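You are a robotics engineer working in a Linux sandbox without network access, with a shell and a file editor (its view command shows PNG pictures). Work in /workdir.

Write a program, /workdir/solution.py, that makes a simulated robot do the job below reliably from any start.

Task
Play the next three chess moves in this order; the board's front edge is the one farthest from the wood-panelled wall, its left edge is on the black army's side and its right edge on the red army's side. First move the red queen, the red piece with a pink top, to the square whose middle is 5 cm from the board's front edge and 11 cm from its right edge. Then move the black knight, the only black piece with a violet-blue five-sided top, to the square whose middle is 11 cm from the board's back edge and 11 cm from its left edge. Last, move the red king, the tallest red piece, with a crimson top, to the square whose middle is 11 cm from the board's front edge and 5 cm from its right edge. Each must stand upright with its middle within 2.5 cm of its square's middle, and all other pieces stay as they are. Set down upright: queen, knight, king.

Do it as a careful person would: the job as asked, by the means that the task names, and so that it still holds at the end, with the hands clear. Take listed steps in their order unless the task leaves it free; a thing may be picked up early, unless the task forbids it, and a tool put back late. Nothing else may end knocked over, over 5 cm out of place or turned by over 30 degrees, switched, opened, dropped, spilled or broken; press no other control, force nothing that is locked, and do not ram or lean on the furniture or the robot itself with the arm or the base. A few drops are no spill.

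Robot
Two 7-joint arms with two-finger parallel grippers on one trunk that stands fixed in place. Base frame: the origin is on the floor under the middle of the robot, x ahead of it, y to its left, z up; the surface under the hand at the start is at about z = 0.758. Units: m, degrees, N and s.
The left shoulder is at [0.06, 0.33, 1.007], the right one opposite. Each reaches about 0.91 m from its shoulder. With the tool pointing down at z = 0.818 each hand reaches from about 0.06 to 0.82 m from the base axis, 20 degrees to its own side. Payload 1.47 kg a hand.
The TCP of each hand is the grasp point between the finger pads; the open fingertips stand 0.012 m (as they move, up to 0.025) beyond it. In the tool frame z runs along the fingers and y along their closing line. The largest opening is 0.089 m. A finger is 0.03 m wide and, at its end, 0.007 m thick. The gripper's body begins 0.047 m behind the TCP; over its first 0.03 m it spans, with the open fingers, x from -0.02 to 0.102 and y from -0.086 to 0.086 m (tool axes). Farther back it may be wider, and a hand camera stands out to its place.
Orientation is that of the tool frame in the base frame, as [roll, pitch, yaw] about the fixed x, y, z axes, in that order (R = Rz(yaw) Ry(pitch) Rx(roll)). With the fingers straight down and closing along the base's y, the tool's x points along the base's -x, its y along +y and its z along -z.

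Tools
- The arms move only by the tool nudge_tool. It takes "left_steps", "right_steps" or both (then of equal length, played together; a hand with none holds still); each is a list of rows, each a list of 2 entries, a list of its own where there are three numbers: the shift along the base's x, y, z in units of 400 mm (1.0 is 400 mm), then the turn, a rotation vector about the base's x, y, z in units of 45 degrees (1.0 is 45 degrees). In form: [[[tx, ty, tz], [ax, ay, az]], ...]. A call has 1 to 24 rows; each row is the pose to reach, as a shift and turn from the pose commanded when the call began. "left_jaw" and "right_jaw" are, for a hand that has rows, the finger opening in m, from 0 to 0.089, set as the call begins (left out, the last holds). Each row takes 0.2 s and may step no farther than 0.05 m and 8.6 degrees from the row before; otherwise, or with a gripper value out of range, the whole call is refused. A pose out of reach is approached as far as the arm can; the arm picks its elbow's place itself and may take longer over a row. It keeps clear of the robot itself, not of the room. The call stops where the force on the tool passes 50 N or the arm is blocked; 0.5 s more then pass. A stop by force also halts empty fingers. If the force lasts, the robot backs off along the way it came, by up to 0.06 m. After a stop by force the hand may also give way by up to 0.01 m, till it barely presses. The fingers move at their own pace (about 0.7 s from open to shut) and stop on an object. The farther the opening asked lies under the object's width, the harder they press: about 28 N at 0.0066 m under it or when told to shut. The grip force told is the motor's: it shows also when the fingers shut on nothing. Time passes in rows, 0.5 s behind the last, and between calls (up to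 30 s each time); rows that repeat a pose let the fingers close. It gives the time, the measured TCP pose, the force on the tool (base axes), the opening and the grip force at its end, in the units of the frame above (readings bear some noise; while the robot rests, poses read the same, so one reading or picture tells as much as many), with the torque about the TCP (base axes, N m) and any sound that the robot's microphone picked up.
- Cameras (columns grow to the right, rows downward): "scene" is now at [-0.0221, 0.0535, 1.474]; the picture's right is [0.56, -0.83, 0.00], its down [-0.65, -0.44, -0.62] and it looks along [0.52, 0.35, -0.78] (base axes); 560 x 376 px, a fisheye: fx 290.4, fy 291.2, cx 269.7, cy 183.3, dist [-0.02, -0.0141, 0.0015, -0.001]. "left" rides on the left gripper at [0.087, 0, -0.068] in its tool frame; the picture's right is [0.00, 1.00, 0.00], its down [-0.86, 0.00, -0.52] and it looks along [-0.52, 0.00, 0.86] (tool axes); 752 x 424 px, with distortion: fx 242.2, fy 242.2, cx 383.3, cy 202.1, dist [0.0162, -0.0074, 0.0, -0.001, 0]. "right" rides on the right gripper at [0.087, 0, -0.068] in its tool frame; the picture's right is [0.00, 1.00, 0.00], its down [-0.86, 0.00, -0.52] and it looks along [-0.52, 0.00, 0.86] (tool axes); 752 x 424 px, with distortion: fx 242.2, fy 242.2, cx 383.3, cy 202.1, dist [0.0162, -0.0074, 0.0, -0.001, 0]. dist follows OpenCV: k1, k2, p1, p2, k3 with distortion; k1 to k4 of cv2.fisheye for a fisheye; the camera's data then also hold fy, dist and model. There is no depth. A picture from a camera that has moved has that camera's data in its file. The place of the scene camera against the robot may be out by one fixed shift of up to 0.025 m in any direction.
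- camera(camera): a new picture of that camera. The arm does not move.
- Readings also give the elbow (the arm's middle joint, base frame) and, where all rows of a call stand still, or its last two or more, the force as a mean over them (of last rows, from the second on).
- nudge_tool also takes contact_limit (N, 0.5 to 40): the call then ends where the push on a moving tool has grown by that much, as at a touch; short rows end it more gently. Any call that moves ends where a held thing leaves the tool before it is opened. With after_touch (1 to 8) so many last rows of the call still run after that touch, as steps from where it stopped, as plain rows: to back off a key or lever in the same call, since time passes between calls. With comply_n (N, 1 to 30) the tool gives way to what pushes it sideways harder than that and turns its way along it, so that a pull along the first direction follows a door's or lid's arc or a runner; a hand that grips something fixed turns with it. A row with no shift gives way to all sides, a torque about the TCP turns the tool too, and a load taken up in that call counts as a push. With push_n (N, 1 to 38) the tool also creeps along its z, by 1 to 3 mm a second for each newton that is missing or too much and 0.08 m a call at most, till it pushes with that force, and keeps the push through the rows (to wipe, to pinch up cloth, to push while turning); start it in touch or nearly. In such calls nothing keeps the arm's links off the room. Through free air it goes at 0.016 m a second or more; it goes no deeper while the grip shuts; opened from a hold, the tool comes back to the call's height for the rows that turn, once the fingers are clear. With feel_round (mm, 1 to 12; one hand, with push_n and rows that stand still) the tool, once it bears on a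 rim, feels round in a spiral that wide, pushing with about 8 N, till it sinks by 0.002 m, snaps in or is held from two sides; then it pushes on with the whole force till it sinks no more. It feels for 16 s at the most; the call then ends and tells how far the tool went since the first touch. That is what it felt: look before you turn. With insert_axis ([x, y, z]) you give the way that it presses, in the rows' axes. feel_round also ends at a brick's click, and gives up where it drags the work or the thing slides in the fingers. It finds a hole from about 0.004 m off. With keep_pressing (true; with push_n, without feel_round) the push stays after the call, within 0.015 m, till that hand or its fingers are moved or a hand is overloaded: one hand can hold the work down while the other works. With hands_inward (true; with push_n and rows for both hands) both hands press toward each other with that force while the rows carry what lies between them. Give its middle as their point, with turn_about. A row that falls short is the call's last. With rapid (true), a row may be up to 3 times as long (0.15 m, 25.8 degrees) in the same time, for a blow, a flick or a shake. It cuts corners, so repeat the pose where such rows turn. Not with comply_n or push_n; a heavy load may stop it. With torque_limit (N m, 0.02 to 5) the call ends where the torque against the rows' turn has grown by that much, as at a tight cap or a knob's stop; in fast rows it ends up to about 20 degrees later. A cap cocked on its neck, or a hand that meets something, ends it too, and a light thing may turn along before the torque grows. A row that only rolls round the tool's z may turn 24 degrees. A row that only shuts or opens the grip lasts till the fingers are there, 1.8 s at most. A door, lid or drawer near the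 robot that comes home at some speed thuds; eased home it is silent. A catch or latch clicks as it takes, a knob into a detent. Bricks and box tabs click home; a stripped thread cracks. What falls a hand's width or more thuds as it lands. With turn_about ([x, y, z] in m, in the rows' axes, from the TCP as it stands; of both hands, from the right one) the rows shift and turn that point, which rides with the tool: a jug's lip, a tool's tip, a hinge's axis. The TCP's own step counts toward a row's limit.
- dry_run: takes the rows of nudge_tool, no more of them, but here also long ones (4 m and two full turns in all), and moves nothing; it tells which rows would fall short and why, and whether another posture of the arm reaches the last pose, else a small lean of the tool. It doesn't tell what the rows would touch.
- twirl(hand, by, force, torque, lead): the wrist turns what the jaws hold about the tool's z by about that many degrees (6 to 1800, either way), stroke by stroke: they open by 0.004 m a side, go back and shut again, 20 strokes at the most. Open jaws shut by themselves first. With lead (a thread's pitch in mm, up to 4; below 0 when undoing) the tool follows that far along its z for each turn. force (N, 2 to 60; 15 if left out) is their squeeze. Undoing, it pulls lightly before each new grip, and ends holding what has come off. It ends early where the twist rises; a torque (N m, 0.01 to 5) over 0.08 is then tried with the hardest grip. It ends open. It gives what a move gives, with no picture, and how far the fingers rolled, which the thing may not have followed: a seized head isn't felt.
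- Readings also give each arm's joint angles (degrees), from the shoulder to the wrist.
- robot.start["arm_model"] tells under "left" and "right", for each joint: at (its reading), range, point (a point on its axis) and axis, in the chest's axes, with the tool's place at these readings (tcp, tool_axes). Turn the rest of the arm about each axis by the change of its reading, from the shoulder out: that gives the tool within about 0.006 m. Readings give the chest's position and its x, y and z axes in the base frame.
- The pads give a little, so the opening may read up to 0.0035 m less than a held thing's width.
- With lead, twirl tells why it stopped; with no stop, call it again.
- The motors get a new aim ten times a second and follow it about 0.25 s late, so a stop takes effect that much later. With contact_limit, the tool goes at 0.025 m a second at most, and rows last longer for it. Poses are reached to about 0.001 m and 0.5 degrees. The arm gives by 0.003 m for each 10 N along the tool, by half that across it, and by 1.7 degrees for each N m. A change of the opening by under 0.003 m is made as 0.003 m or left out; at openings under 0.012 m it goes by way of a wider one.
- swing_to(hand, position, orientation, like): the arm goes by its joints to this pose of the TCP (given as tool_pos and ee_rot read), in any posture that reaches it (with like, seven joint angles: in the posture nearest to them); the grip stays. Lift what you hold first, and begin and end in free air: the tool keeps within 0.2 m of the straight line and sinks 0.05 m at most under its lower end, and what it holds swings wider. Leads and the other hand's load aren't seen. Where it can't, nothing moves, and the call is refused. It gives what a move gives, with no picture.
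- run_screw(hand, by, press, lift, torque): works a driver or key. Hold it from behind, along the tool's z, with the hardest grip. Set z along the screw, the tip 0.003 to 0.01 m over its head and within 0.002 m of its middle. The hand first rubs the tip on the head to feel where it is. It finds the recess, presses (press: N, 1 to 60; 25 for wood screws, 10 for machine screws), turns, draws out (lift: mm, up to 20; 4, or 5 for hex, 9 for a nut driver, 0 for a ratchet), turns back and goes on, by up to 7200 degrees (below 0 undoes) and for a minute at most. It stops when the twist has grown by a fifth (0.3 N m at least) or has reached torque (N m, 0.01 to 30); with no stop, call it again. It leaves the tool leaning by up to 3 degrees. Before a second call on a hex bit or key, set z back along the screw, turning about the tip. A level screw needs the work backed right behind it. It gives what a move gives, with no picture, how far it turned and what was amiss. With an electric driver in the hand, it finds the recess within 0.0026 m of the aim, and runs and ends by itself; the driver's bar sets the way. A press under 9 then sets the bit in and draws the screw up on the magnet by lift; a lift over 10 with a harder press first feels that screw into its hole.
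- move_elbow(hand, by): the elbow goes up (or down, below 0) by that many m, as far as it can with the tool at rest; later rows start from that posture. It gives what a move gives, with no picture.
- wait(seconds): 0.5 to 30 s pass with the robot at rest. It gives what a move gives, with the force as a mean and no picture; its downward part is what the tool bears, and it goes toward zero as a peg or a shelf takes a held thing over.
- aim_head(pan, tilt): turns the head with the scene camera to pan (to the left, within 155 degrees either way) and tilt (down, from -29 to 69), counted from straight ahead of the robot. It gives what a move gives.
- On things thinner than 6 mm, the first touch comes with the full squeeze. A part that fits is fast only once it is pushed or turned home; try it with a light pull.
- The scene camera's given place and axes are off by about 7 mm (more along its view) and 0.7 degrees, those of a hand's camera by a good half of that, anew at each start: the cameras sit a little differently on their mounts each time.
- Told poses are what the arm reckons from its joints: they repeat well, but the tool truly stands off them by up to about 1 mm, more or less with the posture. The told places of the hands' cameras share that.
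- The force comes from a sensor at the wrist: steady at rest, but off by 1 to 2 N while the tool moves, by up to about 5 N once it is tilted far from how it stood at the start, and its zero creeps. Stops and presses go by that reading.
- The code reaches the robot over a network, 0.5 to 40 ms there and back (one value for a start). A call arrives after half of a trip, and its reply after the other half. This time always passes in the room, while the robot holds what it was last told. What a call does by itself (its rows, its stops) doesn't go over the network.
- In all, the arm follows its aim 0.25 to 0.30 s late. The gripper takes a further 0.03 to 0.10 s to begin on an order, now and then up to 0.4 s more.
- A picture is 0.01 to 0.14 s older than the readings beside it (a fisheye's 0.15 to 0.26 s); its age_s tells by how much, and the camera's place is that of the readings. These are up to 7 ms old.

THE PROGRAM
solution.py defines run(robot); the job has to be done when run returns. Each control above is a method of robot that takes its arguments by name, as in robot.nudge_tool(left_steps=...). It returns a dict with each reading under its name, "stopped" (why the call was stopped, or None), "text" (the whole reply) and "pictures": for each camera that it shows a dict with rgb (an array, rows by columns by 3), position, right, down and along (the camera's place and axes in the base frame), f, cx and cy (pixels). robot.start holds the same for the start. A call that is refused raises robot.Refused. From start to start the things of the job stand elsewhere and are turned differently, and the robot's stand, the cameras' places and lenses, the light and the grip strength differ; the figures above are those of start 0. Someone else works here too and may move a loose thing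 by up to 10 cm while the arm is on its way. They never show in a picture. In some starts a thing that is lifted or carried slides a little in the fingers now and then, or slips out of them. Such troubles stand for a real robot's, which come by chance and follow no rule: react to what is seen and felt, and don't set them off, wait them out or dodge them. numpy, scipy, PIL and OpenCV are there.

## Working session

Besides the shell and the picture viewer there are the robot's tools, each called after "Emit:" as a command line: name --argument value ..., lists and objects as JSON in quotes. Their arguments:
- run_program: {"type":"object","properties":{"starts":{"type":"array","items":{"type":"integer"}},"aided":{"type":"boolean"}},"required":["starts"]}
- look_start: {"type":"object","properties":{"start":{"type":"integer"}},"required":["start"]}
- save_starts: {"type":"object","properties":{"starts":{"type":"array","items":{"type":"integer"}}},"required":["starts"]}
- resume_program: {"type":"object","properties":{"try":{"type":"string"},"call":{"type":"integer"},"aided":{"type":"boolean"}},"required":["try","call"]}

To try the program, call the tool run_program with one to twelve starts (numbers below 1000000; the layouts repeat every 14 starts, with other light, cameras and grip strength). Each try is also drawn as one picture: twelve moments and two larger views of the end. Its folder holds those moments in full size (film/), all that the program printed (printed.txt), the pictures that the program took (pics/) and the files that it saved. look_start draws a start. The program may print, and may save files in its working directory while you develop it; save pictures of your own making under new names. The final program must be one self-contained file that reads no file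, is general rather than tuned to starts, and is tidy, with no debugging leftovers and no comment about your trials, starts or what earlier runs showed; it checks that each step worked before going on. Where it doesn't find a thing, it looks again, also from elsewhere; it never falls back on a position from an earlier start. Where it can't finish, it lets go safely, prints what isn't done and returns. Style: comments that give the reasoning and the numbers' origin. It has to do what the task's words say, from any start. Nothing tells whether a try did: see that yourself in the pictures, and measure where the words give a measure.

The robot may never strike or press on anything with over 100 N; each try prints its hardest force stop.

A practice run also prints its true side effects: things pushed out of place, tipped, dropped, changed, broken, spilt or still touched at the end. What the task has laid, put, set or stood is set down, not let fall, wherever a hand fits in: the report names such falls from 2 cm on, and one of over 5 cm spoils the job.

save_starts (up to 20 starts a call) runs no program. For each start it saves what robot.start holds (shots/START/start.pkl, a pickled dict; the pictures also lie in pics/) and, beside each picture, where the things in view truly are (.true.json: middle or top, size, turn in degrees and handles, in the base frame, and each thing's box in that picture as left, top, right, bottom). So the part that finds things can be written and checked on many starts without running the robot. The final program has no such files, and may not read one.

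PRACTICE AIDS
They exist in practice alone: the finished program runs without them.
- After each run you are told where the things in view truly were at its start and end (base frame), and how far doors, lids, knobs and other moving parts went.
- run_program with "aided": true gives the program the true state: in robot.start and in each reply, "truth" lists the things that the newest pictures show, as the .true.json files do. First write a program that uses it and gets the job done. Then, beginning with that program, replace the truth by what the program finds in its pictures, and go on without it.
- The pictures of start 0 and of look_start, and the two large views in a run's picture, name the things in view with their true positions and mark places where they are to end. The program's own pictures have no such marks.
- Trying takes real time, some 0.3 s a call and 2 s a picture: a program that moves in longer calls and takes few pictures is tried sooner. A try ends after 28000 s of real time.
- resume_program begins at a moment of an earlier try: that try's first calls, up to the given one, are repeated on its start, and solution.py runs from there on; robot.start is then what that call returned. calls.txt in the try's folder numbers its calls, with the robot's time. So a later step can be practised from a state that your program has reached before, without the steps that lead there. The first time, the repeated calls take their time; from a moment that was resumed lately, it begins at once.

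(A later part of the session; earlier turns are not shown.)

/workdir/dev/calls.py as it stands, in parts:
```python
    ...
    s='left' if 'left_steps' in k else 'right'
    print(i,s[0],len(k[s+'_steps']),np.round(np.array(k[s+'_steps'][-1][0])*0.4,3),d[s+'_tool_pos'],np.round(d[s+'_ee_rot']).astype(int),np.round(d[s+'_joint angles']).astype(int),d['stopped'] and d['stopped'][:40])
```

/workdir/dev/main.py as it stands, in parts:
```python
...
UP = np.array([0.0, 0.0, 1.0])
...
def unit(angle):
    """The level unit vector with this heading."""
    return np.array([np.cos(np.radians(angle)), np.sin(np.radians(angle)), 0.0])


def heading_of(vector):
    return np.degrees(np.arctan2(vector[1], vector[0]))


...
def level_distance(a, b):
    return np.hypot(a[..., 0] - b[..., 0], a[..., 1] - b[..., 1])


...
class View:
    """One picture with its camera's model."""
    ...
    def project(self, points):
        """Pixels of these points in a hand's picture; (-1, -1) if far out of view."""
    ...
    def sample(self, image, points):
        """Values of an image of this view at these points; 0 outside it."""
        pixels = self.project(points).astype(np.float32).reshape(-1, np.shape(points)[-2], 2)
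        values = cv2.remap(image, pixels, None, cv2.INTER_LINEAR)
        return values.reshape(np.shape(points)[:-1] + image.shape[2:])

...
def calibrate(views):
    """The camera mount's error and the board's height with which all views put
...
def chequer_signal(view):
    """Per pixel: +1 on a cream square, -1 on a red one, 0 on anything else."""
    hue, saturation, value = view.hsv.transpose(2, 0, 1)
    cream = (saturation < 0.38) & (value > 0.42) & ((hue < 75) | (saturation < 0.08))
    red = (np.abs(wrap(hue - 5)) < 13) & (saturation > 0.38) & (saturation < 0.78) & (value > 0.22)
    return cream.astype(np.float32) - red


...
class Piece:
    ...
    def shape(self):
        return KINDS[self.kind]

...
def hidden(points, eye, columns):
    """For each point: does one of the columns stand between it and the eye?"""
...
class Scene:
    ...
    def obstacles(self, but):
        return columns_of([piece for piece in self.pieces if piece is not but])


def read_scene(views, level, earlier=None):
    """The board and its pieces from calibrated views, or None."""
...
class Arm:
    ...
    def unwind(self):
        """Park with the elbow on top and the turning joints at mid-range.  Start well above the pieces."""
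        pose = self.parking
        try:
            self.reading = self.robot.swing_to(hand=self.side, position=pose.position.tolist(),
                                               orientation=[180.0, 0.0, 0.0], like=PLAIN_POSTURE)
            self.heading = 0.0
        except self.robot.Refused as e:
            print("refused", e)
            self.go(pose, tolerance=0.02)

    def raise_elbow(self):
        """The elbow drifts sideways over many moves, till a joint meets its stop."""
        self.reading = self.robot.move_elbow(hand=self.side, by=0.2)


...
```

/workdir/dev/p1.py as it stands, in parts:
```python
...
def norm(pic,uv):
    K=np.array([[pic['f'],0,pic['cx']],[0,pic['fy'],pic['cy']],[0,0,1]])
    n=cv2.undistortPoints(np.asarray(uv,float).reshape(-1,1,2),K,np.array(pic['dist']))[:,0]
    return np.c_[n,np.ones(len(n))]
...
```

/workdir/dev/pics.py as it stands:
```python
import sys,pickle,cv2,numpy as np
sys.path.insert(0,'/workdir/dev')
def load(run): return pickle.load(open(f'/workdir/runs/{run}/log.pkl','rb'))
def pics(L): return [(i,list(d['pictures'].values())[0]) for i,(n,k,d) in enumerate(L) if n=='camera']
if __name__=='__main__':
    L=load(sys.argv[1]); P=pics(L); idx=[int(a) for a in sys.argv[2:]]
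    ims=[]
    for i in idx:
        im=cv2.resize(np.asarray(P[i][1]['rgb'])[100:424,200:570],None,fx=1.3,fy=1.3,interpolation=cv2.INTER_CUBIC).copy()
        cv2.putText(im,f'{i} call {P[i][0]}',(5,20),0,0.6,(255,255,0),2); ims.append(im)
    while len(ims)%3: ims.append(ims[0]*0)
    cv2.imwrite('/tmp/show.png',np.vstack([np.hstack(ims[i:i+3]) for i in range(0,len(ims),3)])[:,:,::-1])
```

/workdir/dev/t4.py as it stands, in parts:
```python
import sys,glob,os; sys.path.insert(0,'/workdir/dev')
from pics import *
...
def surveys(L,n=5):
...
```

Emit:
run_program --starts '[5,14,15,16]'

```text
start 5: the program ran to its end; ended at 295 s after 196 calls; force stops 0; side effects: none; picture: runs/011_start5/film.png
truly, at the start (base frame, m): chess queen middle [0.714, -0.102, 0.801], turned -31.0 degrees; chess square g5 top [0.63, -0.016, 0.778], turned -90.0 degrees; chess knight middle [0.656, 0.047, 0.798], turned -78.0 degrees; chess square d4 top [0.712, 0.016, 0.778], turned -90.0 degrees; chess king middle [0.685, -0.101, 0.803], turned -48.0 degrees; chess square e7 top [0.686, -0.072, 0.778], turned -90.0 degrees; chess rook middle [0.596, 0.098, 0.795], turned -90.0 degrees; chess pawn middle [0.601, 0.07, 0.793], turned -52.0 degrees; chess pawn middle [0.627, 0.07, 0.793], turned 60.0 degrees; chess bishop middle [0.659, 0.097, 0.798], turned 2.0 degrees; usb plug middle [0.573, 0.228, 0.762], turned -124.0 degrees; chess pawn middle [0.654, 0.072, 0.793], turned -60.0 degrees; chess king middle [0.686, 0.104, 0.803], turned -10.0 degrees; chess rook middle [0.604, -0.102, 0.795], turned -91.0 degrees; chess pawn middle [0.681, 0.071, 0.793], turned 0.0 degrees; chess pawn middle [0.604, -0.071, 0.793], turned -98.0 degrees
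truly, at the end (base frame, m): chess queen middle [0.629, -0.015, 0.801], turned -32.0 degrees; chess square g5 top [0.63, -0.016, 0.778], turned -90.0 degrees; chess knight middle [0.714, 0.016, 0.798], turned -78.0 degrees; chess square d4 top [0.712, 0.016, 0.778], turned -90.0 degrees; chess king middle [0.685, -0.101, 0.803], turned -48.0 degrees; chess square e7 top [0.686, -0.072, 0.778], turned -90.0 degrees; usb lead middle [0.722, 0.307, 0.76]; clock start key middle [0.786, -0.555, 0.787], slid to -0.0 (shut 0.0, open 0.002); usb plug middle [0.573, 0.228, 0.762], turned -124.0 degrees; clock minutes key middle [0.786, -0.6, 0.787], slid to -0.0 (shut 0.0, open 0.002); clock rocker middle [0.813, -0.6, 0.787], turned to 6.0 degrees (shut -6.0, open 6.0); clock clear key middle [0.786, -0.645, 0.787], slid to -0.0 (shut 0.0, open 0.002); clock battery lid middle [0.85, -0.6, 0.787], turned to -0.0 degrees (shut 0.0, open 110.0); chess clock middle [0.82, -0.6, 0.764], turned -90.0 degrees; chess knight middle [0.632, -0.103, 0.798], turned -60.0 degrees; chess king middle [0.686, 0.104, 0.803], turned -10.0 degrees
truly, parts that move: clock start key slides from 0 (shut) to 2 (open) mm: -0 at the start, -0 to -0 on the way, -0 at the end; clock minutes key slides from 0 (shut) to 2 (open) mm: -0 at the start, -0 to -0 on the way, -0 at the end; clock rocker turns from -6 (shut) to 6 (open) degrees: 6 at the start, 6 to 6 on the way, 6 at the end; clock clear key slides from 0 (shut) to 2 (open) mm: -0 at the start, -0 to -0 on the way, -0 at the end; clock battery lid turns from 0 (shut) to 110 (open) degrees: -0 at the start, -0 to -0 on the way, -0 at the end; chess board half turns from 0 (shut) to 180 (open) degrees: 0 at the start, 0 to 0 on the way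, 0 at the end
 S r 31 [121.0, 66.0, 29.0]
queen [714.0, -103.0] r h8 l5 r4.8 d22 up25 |20.9 -0 1.02|20.9 -0 1.06|20.9 -0 1.04|down 0.3 True|20.9 -0 1.04 S r 31 [1.0, 66.0, 29.0]
knight [655.0, 47.0] l h-90 l20 r5.5 d19 up15 knight [654.0, 47.0] r h90 l25 r4.6 d19 up15 |20.4 -0 1.00|20.4 0 1.00|20.4 -0 1.00|down -0.4 True|20.4 0 1.00 S r 31 [0.0, inf, 30.0]
Looking again: the black knight is not to be seen standing
 S r 31 [1.0, inf, 29.0]
Looking again: the black knight is not to be seen standing
 S r 31 [1.0, inf, 29.0]
Looking again: the black knight is not to be seen standing
 S r 31 [1.0, inf, 29.0]
Looking again: the black knight is not to be seen standing
 S r 31 [1.0, inf, 29.0]
Looking again: the black knight is not to be seen standing
 S r 31 [1.0, inf, 29.0]
Looking again: the black knight is not to be seen standing
 S r 31 [1.0, inf, 29.0]
Looking again: the black knight is not to be seen standing
 S r 31 [1.0, inf, 30.0]
Looking again: the black knight is not to be seen standing
 S r 31 [1.0, inf, 29.0]
Looking again: the black knight is not to be seen standing
 S r 31 [1.0, inf, 29.0]
Looking again: the black knight is not to be seen standing
Not done: too many attempts

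start 14: the program ran to its end; ended at 305 s after 207 calls; force stops 0; side effects: none; picture: runs/011_start14/film.png
truly, at the start (base frame, m): chess queen middle [0.714, -0.052, 0.801], turned -31.0 degrees; chess square g5 top [0.63, 0.034, 0.778], turned -90.0 degrees; chess knight middle [0.656, 0.097, 0.798], turned -78.0 degrees; chess square d4 top [0.712, 0.066, 0.778], turned -90.0 degrees; chess king middle [0.685, -0.051, 0.803], turned -48.0 degrees; chess square e7 top [0.686, -0.022, 0.778], turned -90.0 degrees; chess rook middle [0.596, 0.148, 0.795], turned -90.0 degrees; chess bishop middle [0.659, 0.147, 0.798], turned 2.0 degrees; chess king middle [0.686, 0.154, 0.803], turned -10.0 degrees; chess pawn middle [0.601, 0.12, 0.793], turned -52.0 degrees; chess pawn middle [0.627, 0.12, 0.793], turned 60.0 degrees; chess pawn middle [0.654, 0.122, 0.793], turned -60.0 degrees; chess rook middle [0.604, -0.052, 0.795], turned -91.0 degrees; chess queen middle [0.712, 0.155, 0.801], turned -60.0 degrees; chess pawn middle [0.681, 0.121, 0.793], turned 0.0 degrees; usb plug middle [0.573, 0.278, 0.762], turned -124.0 degrees
truly, at the end (base frame, m): chess queen middle [0.629, 0.034, 0.801], turned -31.0 degrees; chess square g5 top [0.63, 0.034, 0.778], turned -90.0 degrees; chess knight middle [0.714, 0.066, 0.798], turned -78.0 degrees; chess square d4 top [0.712, 0.066, 0.778], turned -90.0 degrees; chess king middle [0.685, -0.051, 0.803], turned -48.0 degrees; chess square e7 top [0.686, -0.022, 0.778], turned -90.0 degrees; usb lead middle [0.722, 0.357, 0.76]; clock start key middle [0.786, -0.505, 0.787], slid to -0.0 (shut 0.0, open 0.002); usb plug middle [0.573, 0.278, 0.762], turned -124.0 degrees; clock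 minutes key middle [0.786, -0.55, 0.787], slid to -0.0 (shut 0.0, open 0.002); clock rocker middle [0.813, -0.55, 0.787], turned to 6.0 degrees (shut -6.0, open 6.0); clock clear key middle [0.786, -0.595, 0.787], slid to -0.0 (shut 0.0, open 0.002); clock battery lid middle [0.85, -0.55, 0.787], turned to -0.0 degrees (shut 0.0, open 110.0); chess clock middle [0.82, -0.55, 0.764], turned -90.0 degrees; chess king middle [0.686, 0.154, 0.803], turned -10.0 degrees; chess rook middle [0.596, 0.148, 0.795], turned -90.0 degrees
truly, parts that move: clock start key slides from 0 (shut) to 2 (open) mm: -0 at the start, -0 to -0 on the way, -0 at the end; clock minutes key slides from 0 (shut) to 2 (open) mm: -0 at the start, -0 to -0 on the way, -0 at the end; clock rocker turns from -6 (shut) to 6 (open) degrees: 6 at the start, 6 to 6 on the way, 6 at the end; clock clear key slides from 0 (shut) to 2 (open) mm: -0 at the start, -0 to -0 on the way, -0 at the end; clock battery lid turns from 0 (shut) to 110 (open) degrees: -0 at the start, -0 to -0 on the way, -0 at the end; chess board half turns from 0 (shut) to 180 (open) degrees: 0 at the start, 0 to 0 on the way, 0 at the end
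 S l 31 [121.0, 66.0, 29.0]
queen [713.0, -52.0] r h4 l5 r6.1 d22 up25 queen [715.0, -52.0] r h4 l10 r5.3 d22 up19 |20.8 0 1.03|20.8 0 1.06|20.8 -0 1.05|down -0.1 True|20.8 0 1.05 S r 31 [1.0, 66.0, 30.0]
knight [655.0, 98.0] l h-90 l10 r5.3 d22 up15 knight [655.0, 97.0] l h-90 l10 r4.9 d22 up15 |20.4 2 0.85|20.4 2 0.89|20.4 1 0.92|down -0.9 True|20.4 1 0.89 S l 31 [1.0, inf, 28.0]
Looking again: the black knight is not to be seen standing
 S l 31 [1.0, inf, 28.0]
Looking again: the black knight is not to be seen standing
 S l 31 [1.0, inf, 28.0]
Looking again: the black knight is not to be seen standing
 S l 31 [1.0, inf, 29.0]
Looking again: the black knight is not to be seen standing
 S l 31 [1.0, inf, 28.0]
Looking again: the black knight is not to be seen standing
 S l 31 [1.0, inf, 28.0]
Looking again: the black knight is not to be seen standing
 S l 31 [1.0, inf, 29.0]
Looking again: the black knight is not to be seen standing
 S l 31 [1.0, inf, 29.0]
Looking again: the black knight is not to be seen standing
 S l 31 [1.0, inf, 29.0]
Looking again: the black knight is not to be seen standing
 S l 31 [1.0, inf, 28.0]
Looking again: the black knight is not to be seen standing
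Not done: too many attempts

start 15: the program ran to its end; ended at 267 s after 181 calls; force stops 0; side effects: none; picture: runs/011_start15/film.png
truly, at the start (base frame, m): chess queen middle [0.714, -0.152, 0.801], turned -31.0 degrees; chess square g5 top [0.63, -0.066, 0.778], turned -90.0 degrees; chess knight middle [0.656, -0.003, 0.798], turned -78.0 degrees; chess square d4 top [0.712, -0.034, 0.778], turned -90.0 degrees; chess king middle [0.685, -0.151, 0.803], turned -48.0 degrees; chess square e7 top [0.686, -0.122, 0.778], turned -90.0 degrees; chess rook middle [0.596, 0.048, 0.795], turned -90.0 degrees; chess pawn middle [0.601, 0.02, 0.793], turned -52.0 degrees; chess rook middle [0.604, -0.152, 0.795], turned -91.0 degrees; chess knight middle [0.632, -0.153, 0.798], turned -60.0 degrees; usb plug middle [0.573, 0.178, 0.762], turned -124.0 degrees; chess pawn middle [0.627, 0.02, 0.793], turned 60.0 degrees; chess bishop middle [0.657, -0.15, 0.798], turned -4.0 degrees; chess pawn middle [0.604, -0.121, 0.793], turned -98.0 degrees; chess pawn middle [0.628, -0.122, 0.793], turned -140.0 degrees; chess bishop middle [0.659, 0.047, 0.798], turned 2.0 degrees
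truly, at the end (base frame, m): chess queen middle [0.629, -0.066, 0.801], turned -32.0 degrees; chess square g5 top [0.63, -0.066, 0.778], turned -90.0 degrees; chess knight middle [0.714, -0.033, 0.798], turned -78.0 degrees; chess square d4 top [0.712, -0.034, 0.778], turned -90.0 degrees; chess king middle [0.685, -0.151, 0.803], turned -48.0 degrees; chess square e7 top [0.686, -0.122, 0.778], turned -90.0 degrees; usb lead middle [0.722, 0.257, 0.76]; clock start key middle [0.786, -0.605, 0.787], slid to -0.0 (shut 0.0, open 0.002); chess knight middle [0.632, -0.153, 0.798], turned -60.0 degrees; chess rook middle [0.604, -0.152, 0.795], turned -91.0 degrees; chess bishop middle [0.657, -0.15, 0.798], turned -4.0 degrees; clock minutes key middle [0.786, -0.65, 0.787], slid to -0.0 (shut 0.0, open 0.002); usb plug middle [0.573, 0.178, 0.762], turned -124.0 degrees; clock rocker middle [0.813, -0.65, 0.787], turned to 6.0 degrees (shut -6.0, open 6.0); chess bishop middle [0.743, -0.152, 0.798], turned -32.0 degrees; chess pawn middle [0.628, -0.122, 0.793], turned -140.0 degrees
truly, parts that move: clock start key slides from 0 (shut) to 2 (open) mm: -0 at the start, -0 to -0 on the way, -0 at the end; clock minutes key slides from 0 (shut) to 2 (open) mm: -0 at the start, -0 to -0 on the way, -0 at the end; clock rocker turns from -6 (shut) to 6 (open) degrees: 6 at the start, 6 to 6 on the way, 6 at the end; chess board half turns from 0 (shut) to 180 (open) degrees: 0 at the start, 0 to 0 on the way, 0 at the end
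 S r 31 [121.0, 66.0, 29.0]
queen [713.0, -153.0] r h8 l0 r6.2 d22 up25 |20.8 -0 1.16|20.8 0 1.04|20.8 1 0.94|down 0.3 True|20.8 0 1.07 S r 31 [1.0, 66.0, 29.0]
knight [655.0, -4.0] r h86 l15 r4.9 d22 up15 |20.4 1 0.98|20.4 1 0.98|20.4 1 1.00|down 0.1 True|20.4 1 0.98 S r 31 [1.0, inf, 30.0]
Looking again: the black knight is not to be seen standing
 S r 31 [1.0, inf, 30.0]
Looking again: the black knight is not to be seen standing
 S r 31 [1.0, inf, 30.0]
Looking again: the black knight is not to be seen standing
 S r 31 [1.0, inf, 30.0]
Looking again: the black knight is not to be seen standing
 S r 31 [1.0, inf, 30.0]
Looking again: the black knight is not to be seen standing
 S r 31 [1.0, inf, 30.0]
Looking again: the black knight is not to be seen standing
 S r 31 [1.0, inf, 30.0]
Looking again: the black knight is not to be seen standing
 S r 31 [1.0, inf, 30.0]
Looking again: the black knight is not to be seen standing
 S r 31 [1.0, inf, 30.0]
Looking again: the black knight is not to be seen standing
 S r 31 [1.0, inf, 30.0]
Looking again: the black knight is not to be seen standing
Not done: too many attempts

start 16: the program ran to its end; ended at 312 s after 208 calls; force stops 0; side effects: none; picture: runs/011_start16/film.png
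truly, at the start (base frame, m): chess queen middle [0.714, -0.102, 0.801], turned -31.0 degrees; chess square g5 top [0.63, -0.016, 0.778], turned -90.0 degrees; chess knight middle [0.656, 0.047, 0.798], turned -78.0 degrees; chess square d4 top [0.712, 0.016, 0.778], turned -90.0 degrees; chess king middle [0.685, -0.101, 0.803], turned -48.0 degrees; chess square e7 top [0.686, -0.072, 0.778], turned -90.0 degrees; chess rook middle [0.596, 0.098, 0.795], turned -90.0 degrees; usb plug middle [0.573, 0.228, 0.762], turned -124.0 degrees; chess pawn middle [0.601, 0.07, 0.793], turned -52.0 degrees; chess pawn middle [0.627, 0.07, 0.793], turned 60.0 degrees; chess bishop middle [0.659, 0.097, 0.798], turned 2.0 degrees; chess pawn middle [0.654, 0.072, 0.793], turned -60.0 degrees; chess king middle [0.686, 0.104, 0.803], turned -10.0 degrees; chess rook middle [0.604, -0.102, 0.795], turned -91.0 degrees; chess pawn middle [0.681, 0.071, 0.793], turned 0.0 degrees; chess knight middle [0.632, -0.103, 0.798], turned -60.0 degrees
truly, at the end (base frame, m): chess queen middle [0.629, -0.016, 0.801], turned -32.0 degrees; chess square g5 top [0.63, -0.016, 0.778], turned -90.0 degrees; chess knight middle [0.714, 0.016, 0.798], turned -78.0 degrees; chess square d4 top [0.712, 0.016, 0.778], turned -90.0 degrees; chess king middle [0.685, -0.101, 0.803], turned -48.0 degrees; chess square e7 top [0.686, -0.072, 0.778], turned -90.0 degrees; usb lead middle [0.722, 0.307, 0.76]; usb plug middle [0.573, 0.228, 0.762], turned -124.0 degrees; clock rocker middle [0.813, -0.6, 0.787], turned to 6.0 degrees (shut -6.0, open 6.0); clock battery lid middle [0.85, -0.6, 0.787], turned to -0.0 degrees (shut 0.0, open 110.0); chess clock middle [0.82, -0.6, 0.764], turned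 -90.0 degrees; chess knight middle [0.632, -0.103, 0.798], turned -60.0 degrees; chess king middle [0.686, 0.104, 0.803], turned -10.0 degrees; chess rook middle [0.604, -0.102, 0.795], turned -91.0 degrees; chess bishop middle [0.657, -0.1, 0.798], turned -4.0 degrees; chess rook middle [0.596, 0.098, 0.795], turned -90.0 degrees
truly, parts that move: clock minutes key slides from 0 (shut) to 2 (open) mm: -0 at the start, -0 to -0 on the way, -0 at the end; clock rocker turns from -6 (shut) to 6 (open) degrees: 6 at the start, 6 to 6 on the way, 6 at the end; clock clear key slides from 0 (shut) to 2 (open) mm: -0 at the start, -0 to -0 on the way, -0 at the end; clock battery lid turns from 0 (shut) to 110 (open) degrees: -0 at the start, -0 to -0 on the way, -0 at the end; chess board half turns from 0 (shut) to 180 (open) degrees: 0 at the start, 0 to 0 on the way, 0 at the end
 S l 31 [121.0, 66.0, 28.0]
queen [714.0, -102.0] r h4 l5 r6.3 d22 up25 queen [714.0, -103.0] r h8 l5 r5.2 d22 up25 |20.8 -3 1.26|20.8 -1 1.11|20.8 -1 1.11|down 0.7 True|20.8 -1 1.13 S r 31 [0.0, 66.0, 30.0]
knight [655.0, 47.0] l h-90 l20 r5.5 d19 up15 knight [655.0, 46.0] l h-90 l20 r5.4 d19 up15 |20.4 0 0.93|20.4 1 0.85|20.4 0 0.96|down -0.9 True|20.4 1 0.91 S l 31 [1.0, inf, 29.0]
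Looking again: the black knight is not to be seen standing
 S l 31 [1.0, inf, 29.0]
Looking again: the black knight is not to be seen standing
 S l 31 [1.0, inf, 29.0]
Looking again: the black knight is not to be seen standing
 S l 31 [1.0, inf, 29.0]
Looking again: the black knight is not to be seen standing
 S l 31 [1.0, inf, 29.0]
Looking again: the black knight is not to be seen standing
 S l 31 [1.0, inf, 29.0]
Looking again: the black knight is not to be seen standing
 S l 31 [1.0, inf, 29.0]
Looking again: the black knight is not to be seen standing
 S l 31 [1.0, inf, 29.0]
Looking again: the black knight is not to be seen standing
 S l 31 [1.0, inf, 29.0]
Looking again: the black knight is not to be seen standing
 S l 31 [1.0, inf, 29.0]
Looking again: the black knight is not to be seen standing
Not done: too many attempts
```

```bash
cd /workdir; python3 dev/t4.py 011 | cut -c1-170; cat > dev/t6.py <<'E'
import sys; sys.path.insert(0,'/workdir/dev')
from t4 import *
for run in sorted(sum([glob.glob('runs/'+a+'*') for a in sys.argv[1:]],[])):
    L=load(os.path.basename(run)); print(run[5:],end=' ')
    for k,(side,P) in enumerate(surveys(L)):
        if k>4: break
        V=[m.View(p) for p in P]; err,level=m.calibrate(V); sc=m.read_scene(V,level)
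        print(side[0],[round(float(p.redness),2) for p in sorted(sc.pieces,key=lambda p:p.foot[1]) if p.kind=='knight'],end=' ')
    print()
    for s in ('left','right'):
        J=np.array([d[s+'_joint angles'] for n,k,d in L if n!='camera' and (s+'_steps' in k or k.get('hand')==s)])
        print('   ',s[0],J[0].round().astype(int),'min',J.min(0).round().astype(int),'max',J.max(0).round().astype(int))
E
python3 dev/t6.py 011; python3 - <<'E'
import sys; sys.path.insert(0,'/workdir/dev')
from pics import *
L=load('011_start14')
for i,(n,k,d) in enumerate(L[:50]):
    if n in('swing_to','move_elbow'):
        s=k['hand']; print(i,n,d['time'],d[s+'_tool_pos'],np.round(d[s+'_joint angles']),d['stopped'],d['text'][:110].replace('\n',' '))
        if n=='move_elbow': print('    before',L[i-2][2]['time'],np.round(L[i-2][2][s+'_joint angles']))
E
```

```text
011_start14 l 31 [ 0.1 -0.1] max 2.5 z -1.8 [ 1.  1. -6.] [-0.3 -0.1 -0. ] | r 31 [ 0.6 -0.1] max 1.4 z -0.6 [-5.  1.  1.] [-0.3 -0.2 -0. ] | 
011_start15 r 31 [-0.4 -0.8] max 2.1 z -0.9 [ 1. -4. -1.] [0.2 0.6 0.1] | 
011_start16 l 31 [ 0.2 -0.4] max 1.5 z -1.4 [-2. -3. -5.] [-0.1 -0.   0.1] | r 31 [ 0.2 -0.6] max 2.2 z -0.8 [ 3. -1.  5.] [-0.2  0.1  0. ] | 
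011_start5 r 31 [-0.  -0.5] max 1.6 z -0.2 [ 4. -2. -0.] [-0.2  0.1  0. ] | l 31 [-0.5 -1. ] max 2.7 z -0.6 [-2. -4. -2.] [ 0.3 -0.2 -0.1] | 
011_start14 l [0.46, 0.88, 0.16] r [0.47, 0.7, 0.15] r [0.49, 0.74, 0.16] l [0.47, 0.91, 0.11] l [0.48, 0.91, 0.38] 
    l [-11  19   1  79   0  82 -10] min [-22   4  -4  55 -35   6 -63] max [ 37  59  58 128   0  83  82]
    r [ -8  19  -3  79   1  82 -11] min [ -8  16 -36  47  -6   9 -71] max [ 57  54  25 115  15  83  68]
011_start15 r [0.5, 0.7, 0.15] r [0.48, 0.74, 0.15] r [0.49, 0.75, 0.39] r [0.5, 0.71, 0.37] r [0.49, 0.73, 0.36] 
    l [ -8  19  -2  79   1  82 -10] min [ -8  19  -2  79   1  82 -10] max [ -8  19  -2  79   1  82 -10]
    r [ -8  19  -3  79   1  82 -10] min [ -8   6 -59  60  -5   6 -83] max [ 70  54  20 126  33  83  70]
011_start16 l [0.52, 0.88, 0.15] r [0.48, 0.71, 0.17] r [0.51, 0.76, 0.18] l [0.5, 0.9, 0.17] l [0.53, 0.94, 0.46] 
    l [ -6  19  -6  79   2  82 -11] min [-15  11  -7  55 -37   7 -64] max [ 42  62  57 121   2  83  81]
    r [ -8  18  -3  80   1  82 -10] min [ -8  11 -41  60  -4   8 -74] max [ 61  49  23 121  18  84  69]
011_start5 r [0.46, 0.65, 0.11] r [0.48, 0.73, 0.11] l [0.59, 0.98, 0.11] r [0.49, 0.74, 0.35] r [0.48, 0.75, 0.38] 
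    l [ -8  19  -3  79   1  82 -10] min [-10  11  -3  59 -22   8 -60] max [ 37  48  45 120   1  82  77]
    r [ -8  18  -2  80   1  82 -10] min [ -8  10 -57  52  -5   8 -81] max [ 67  58  24 121  35  84  68]
0 swing_to 3.6 [0.6201, 0.4291, 1.0519] [-11.  19.   1.  79.  -0.  82. -10.] None time: 3.6 left_tool_pos: [0.6201, 0.4291, 1.0519] left_ee_rot: [-180.0, 0.0, 0.3] left_contact_force: [0.4, 0.
1 swing_to 7.2 [0.6203, -0.4293, 1.0519] [ -8.  19.  -3.  79.   1.  82. -11.] None time: 7.2 left_tool_pos: [0.6201, 0.4289, 1.0519] left_ee_rot: [180.0, 0.0, 0.2] left_contact_force: [0.3, 0.0
16 move_elbow 25.4 [0.6577, 0.0614, 0.9361] [ 13.  36.  16.  75. -10.  66.   5.] None time: 25.4 left_tool_pos: [0.6577, 0.0614, 0.9361] left_ee_rot: [179.6, -5.0, -24.2] left_contact_force: [-0.2
    before 24.3 [  4.  38.  29.  75. -19.  67.  10.]
29 move_elbow 46.4 [0.6642, 0.0281, 0.9307] [32. 42. -3. 66.  2. 62. -1.] None time: 46.4 left_tool_pos: [0.6204, 0.4287, 1.0515] left_ee_rot: [-179.8, 0.0, 0.1] left_contact_force: [0.3, 0
    before 45.5 [32. 42. -3. 66.  2. 62. -1.]
```

```bash
cd /workdir; cat > dev/t7.py <<'E'
import sys; sys.path.insert(0,'/workdir/dev')
from t4 import *
from main import *
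rec=[]
for run in sorted(sum([glob.glob('runs/'+a+'*') for a in sys.argv[1:]],[])):
    L=load(os.path.basename(run))
    for k,(side,P) in enumerate(surveys(L)):
        if k>5: break
        V=[m.View(p) for p in P]; fit=m.calibrate(V)
        if fit is None: continue
        sc=m.read_scene(V,fit[1]); dy=round((sc.board.middle[1]-0.05)/0.05)*0.05
        for piece in sc.pieces:
            if piece.kind not in('knight','queen','king'): continue
            red=piece.foot[1]-dy<0.05; S=[]
            for view in piece.seen_in:
                sq=np.median(view.rgb[chequer_signal(view)<0],axis=0)
                toward = heading_of(view.position - piece.foot)
                side_ = np.array([piece.foot + 0.008 * unit(toward + turn) + UP * piece.shape.height * share for turn in (-25, 0, 25) for share in (0.2, 0.35, 0.5, 0.65, 0.8)])
                top, rim = view.project([piece.top, piece.top + piece.shape.radius * unit(toward)])
                clear = np.linalg.norm(view.project(side_) - top, axis=1) > np.linalg.norm(rim - top) + 2
                col = view.sample(cv2.GaussianBlur(view.rgb,(0,0),0.7), side_)[clear & ~hidden(side_, view.position, sc.obstacles(piece))].astype(float)
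                slant = level_distance(view.position, piece.top) / (view.position[2] - piece.top[2])
                S+=[(*c,*sq,slant) for c in col if c[0]>0]
            rec.append((run[5:8],piece.kind,bool(red),round(piece.foot[0]/0.028-0.5),np.array(S)))
pickle.dump(rec,open('/tmp/rec2.pkl','wb'))
E
python3 dev/t7.py 010 011; cat > dev/t8.py <<'E'
import pickle,numpy as np,collections
rec=pickle.load(open('/tmp/rec2.pkl','rb'))
def excess(S): return (S[:,0]-S[:,1]*S[:,3]/S[:,4])/S[:,3]
M={'p75':lambda S:np.percentile(excess(S),75),'p90':lambda S:np.percentile(excess(S),90),'pos':lambda S:np.maximum(excess(S),0).mean(),
 'wpos':lambda S:np.average(np.maximum(excess(S),0),weights=np.minimum(S[:,6],1)**2)}
for n,f in M.items():
  for gen in ('010','011'):
    D=collections.defaultdict(list)
    for r,k,red,x,S in rec:
        if len(S)>2 and r==gen: D[(k[:2],'R' if red else 'B',x)].append(f(S))
    print(n,gen,' '.join('%s%s%d %.2f..%.2f'%(*k,min(v),max(v)) for k,v in sorted(D.items())))
E
python3 dev/t8.py
```

```text
p75 010 kiB24 -0.09..0.04 kiR24 0.16..0.56 knB23 -0.41..-0.15 knB25 -0.27..-0.02 knR22 -0.35..0.33 knR27 0.24..0.54 quB25 -0.40..-0.06 quR22 0.00..0.38 quR25 0.30..0.43
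p75 011 kiB24 -0.07..0.11 kiR24 0.34..0.51 knB23 -0.55..-0.13 knB25 -0.10..0.02 knR22 0.12..0.24 knR27 0.27..0.46 quB25 -0.20..-0.09 quR22 0.13..0.27 quR25 0.29..0.40
p90 010 kiB24 -0.01..0.13 kiR24 0.30..0.64 knB23 -0.19..0.03 knB25 -0.19..0.03 knR22 -0.23..0.46 knR27 0.37..0.65 quB25 -0.08..0.02 quR22 0.13..0.46 quR25 0.37..0.60
p90 011 kiB24 0.02..0.15 kiR24 0.45..0.58 knB23 -0.29..0.03 knB25 -0.04..0.08 knR22 0.26..0.37 knR27 0.37..0.64 quB25 -0.10..-0.00 quR22 0.24..0.39 quR25 0.36..0.50
pos 010 kiB24 0.00..0.03 kiR24 0.09..0.41 knB23 0.00..0.00 knB25 0.00..0.01 knR22 0.00..0.17 knR27 0.15..0.32 quB25 0.00..0.02 quR22 0.03..0.26 quR25 0.17..0.29
pos 011 kiB24 0.01..0.04 kiR24 0.18..0.27 knB23 0.00..0.01 knB25 0.00..0.02 knR22 0.08..0.11 knR27 0.15..0.28 quB25 0.00..0.00 quR22 0.09..0.16 quR25 0.17..0.24
wpos 010 kiB24 0.00..0.02 kiR24 0.08..0.41 knB23 0.00..0.01 knB25 0.00..0.01 knR22 0.00..0.20 knR27 0.19..0.39 quB25 0.00..0.05 quR22 0.02..0.26 quR25 0.17..0.33
wpos 011 kiB24 0.00..0.02 kiR24 0.20..0.34 knB23 0.00..0.01 knB25 0.00..0.02 knR22 0.09..0.14 knR27 0.16..0.35 quB25 0.00..0.00 quR22 0.05..0.15 quR25 0.16..0.27
```

```bash
cd /workdir; cat >> dev/t8.py <<'E'
print()
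def ab(S): return np.average((S[:,0]-S[:,1])/(S[:,3]-S[:,4]),weights=np.minimum(S[:,6],1)**2)
def wpos(S): return np.average(np.maximum(excess(S),0),weights=np.minimum(S[:,6],1)**2)
for w in (0,2,4):
    D=collections.defaultdict(list)
    for r,k,red,x,S in rec:
        if len(S)>2: D[(k[:2],'R' if red else 'B',x)].append(ab(S)+w*wpos(S))
    print(w,' '.join('%s%s%d %.2f/%.2f/%.2f'%(*k,min(v),np.percentile(v,10),max(v)) for k,v in sorted(D.items())))
print([(r,len(S),S[0,3:6],round(wpos(S),2)) for r,k,red,x,S in rec if k=='knight' and x==22 and wpos(S)<0.06].__repr__()[:1200])
E
python3 dev/t8.py | tail -5
```

```text
0 kiB24 0.03/0.08/0.23 kiR24 0.74/0.82/1.09 knB23 0.10/0.11/0.22 knB25 0.12/0.13/0.45 knR22 0.16/0.32/0.63 knR27 0.63/0.66/1.04 quB25 0.03/0.05/0.23 quR22 0.75/0.78/1.03 quR25 0.72/0.75/0.96
2 kiB24 0.04/0.09/0.27 kiR24 0.92/1.32/1.87 knB23 0.10/0.12/0.23 knB25 0.12/0.13/0.48 knR22 0.16/0.44/1.01 knR27 0.96/1.09/1.75 quB25 0.03/0.05/0.32 quR22 0.79/0.92/1.42 quR25 1.06/1.09/1.62
4 kiB24 0.04/0.10/0.31 kiR24 1.09/1.82/2.67 knB23 0.10/0.13/0.24 knB25 0.12/0.13/0.51 knR22 0.16/0.53/1.40 knR27 1.28/1.52/2.49 quB25 0.03/0.05/0.42 quR22 0.84/1.04/1.94 quR25 1.38/1.43/2.27
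[('010', 21, array([130.,  58.,  53.]), np.float64(0.06)), ('010', 27, array([125.,  54.,  49.]), np.float64(0.03)), ('010', 27, array([126.,  54.,  49.]), np.float64(0.04)), ('010', 27, array([122.,  52.,  48.]), np.float64(0.03)), ('010', 30, array([135.,  61.,  58.]), np.float64(0.03)), ('010', 30, array([137.,  62.,  60.]), np.float64(0.04)), ('010', 29, array([123.,  56.,  54.]), np.float64(0.05)), ('010', 26, array([115.,  53.,  50.]), np.float64(0.0)), ('010', 34, array([122.,  56.,  53.]), np.float64(0.0)), ('010', 25, array([112.,  51.,  48.]), np.float64(0.0))]
```

```bash
cd /workdir; cat > dev/t9.py <<'E'
import sys; sys.path.insert(0,'/workdir/dev')
from t4 import *
for run in sorted(sum([glob.glob('runs/'+a+'*') for a in sys.argv[1:]],[])):
    L=load(os.path.basename(run)); S=list(surveys(L)); print(run[5:],end=' ')
    side,P=S[-1]
    V=[m.View(p) for p in P]; fit=m.calibrate(V)
    if not fit: print('nofit'); continue
    sc=m.read_scene(V,fit[1]); dy=round((sc.board.middle[1]-0.05)/0.05)*0.05
    print([(p.kind[:2],*((p.foot[:2]-[0,dy])*1000).round().astype(int).tolist()) for p in sc.pieces if np.linalg.norm(p.foot[:2]-[0,dy]-TX,axis=1).min()>0.007 and p.kind not in('king','queen','knight')],end='; ')
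E
python3 dev/t9.py 009 010 011
```

```text
009_start1 [('pa', 798, 122), ('pa', 843, 23), ('pa', 800, -21), ('ro', 795, 155), ('ro', 797, -51)]; 009_start2 [('pa', 799, 124), ('pa', 844, 24), ('pa', 802, -22), ('ro', 799, -52), ('ro', 796, 157)]; 009_start3 [('pa', 798, 123), ('pa', 843, 24), ('pa', 801, -21), ('ro', 798, -52), ('ro', 795, 156)]; 009_start4 [('pa', 797, 124), ('pa', 843, 25), ('pa', 801, -20), ('ro', 795, 157), ('ro', 798, -50)]; 010_start10 [('pa', 797, 124), ('pa', 842, 26), ('pa', 800, -19), ('ro', 794, 156), ('ro', 796, -49)]; 010_start11 [('pa', 799, 124), ('pa', 844, 24), ('pa', 801, -22), ('ro', 798, -52), ('ro', 797, 157)]; 010_start12 [('pa', 797, 122), ('pa', 842, 25), ('pa', 800, -20), ('ro', 795, 154), ('ro', 797, -49)]; 010_start13 [('pa', 796, 122), ('pa', 842, 24), ('pa', 800, -21), ('ro', 793, 155), ('ro', 797, -51)]; 010_start5 [('pa', 797, 123), ('pa', 842, 24), ('pa', 800, -21), ('ro', 797, -50), ('ro', 795, 156)]; 010_start6 [('pa', 798, 126), ('pa', 844, 25), ('pa', 802, -21), ('ro', 798, -52), ('ro', 796, 159)]; 010_start7 [('pa', 798, 123), ('pa', 843, 24), ('pa', 800, -21), ('ro', 797, -51), ('ro', 796, 155)]; 010_start8 [('pa', 798, 124), ('pa', 845, 24), ('pa', 802, -21), ('ro', 799, -51), ('ro', 796, 157)]; 010_start9 [('pa', 797, 123), ('pa', 841, 24), ('pa', 799, -20), ('ro', 796, -50), ('ro', 795, 156)]; 011_start14 [('pa', 842, 23), ('pa', 799, -21), ('pa', 798, 122), ('ro', 796, -50), ('ro', 795, 154)]; 011_start15 [('pa', 798, 122), ('pa', 842, 23), ('pa', 800, -21), ('ro', 795, 155), ('ro', 797, -51)]; 011_start16 [('pa', 842, 25), ('pa', 800, -20), ('pa', 797, 123), ('ro', 798, -50), ('ro', 794, 155)]; 011_start5 [('pa', 797, 123), ('pa', 843, 25), ('pa', 801, -20), ('ro', 795, 156), ('ro', 798, -50)]; 
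```

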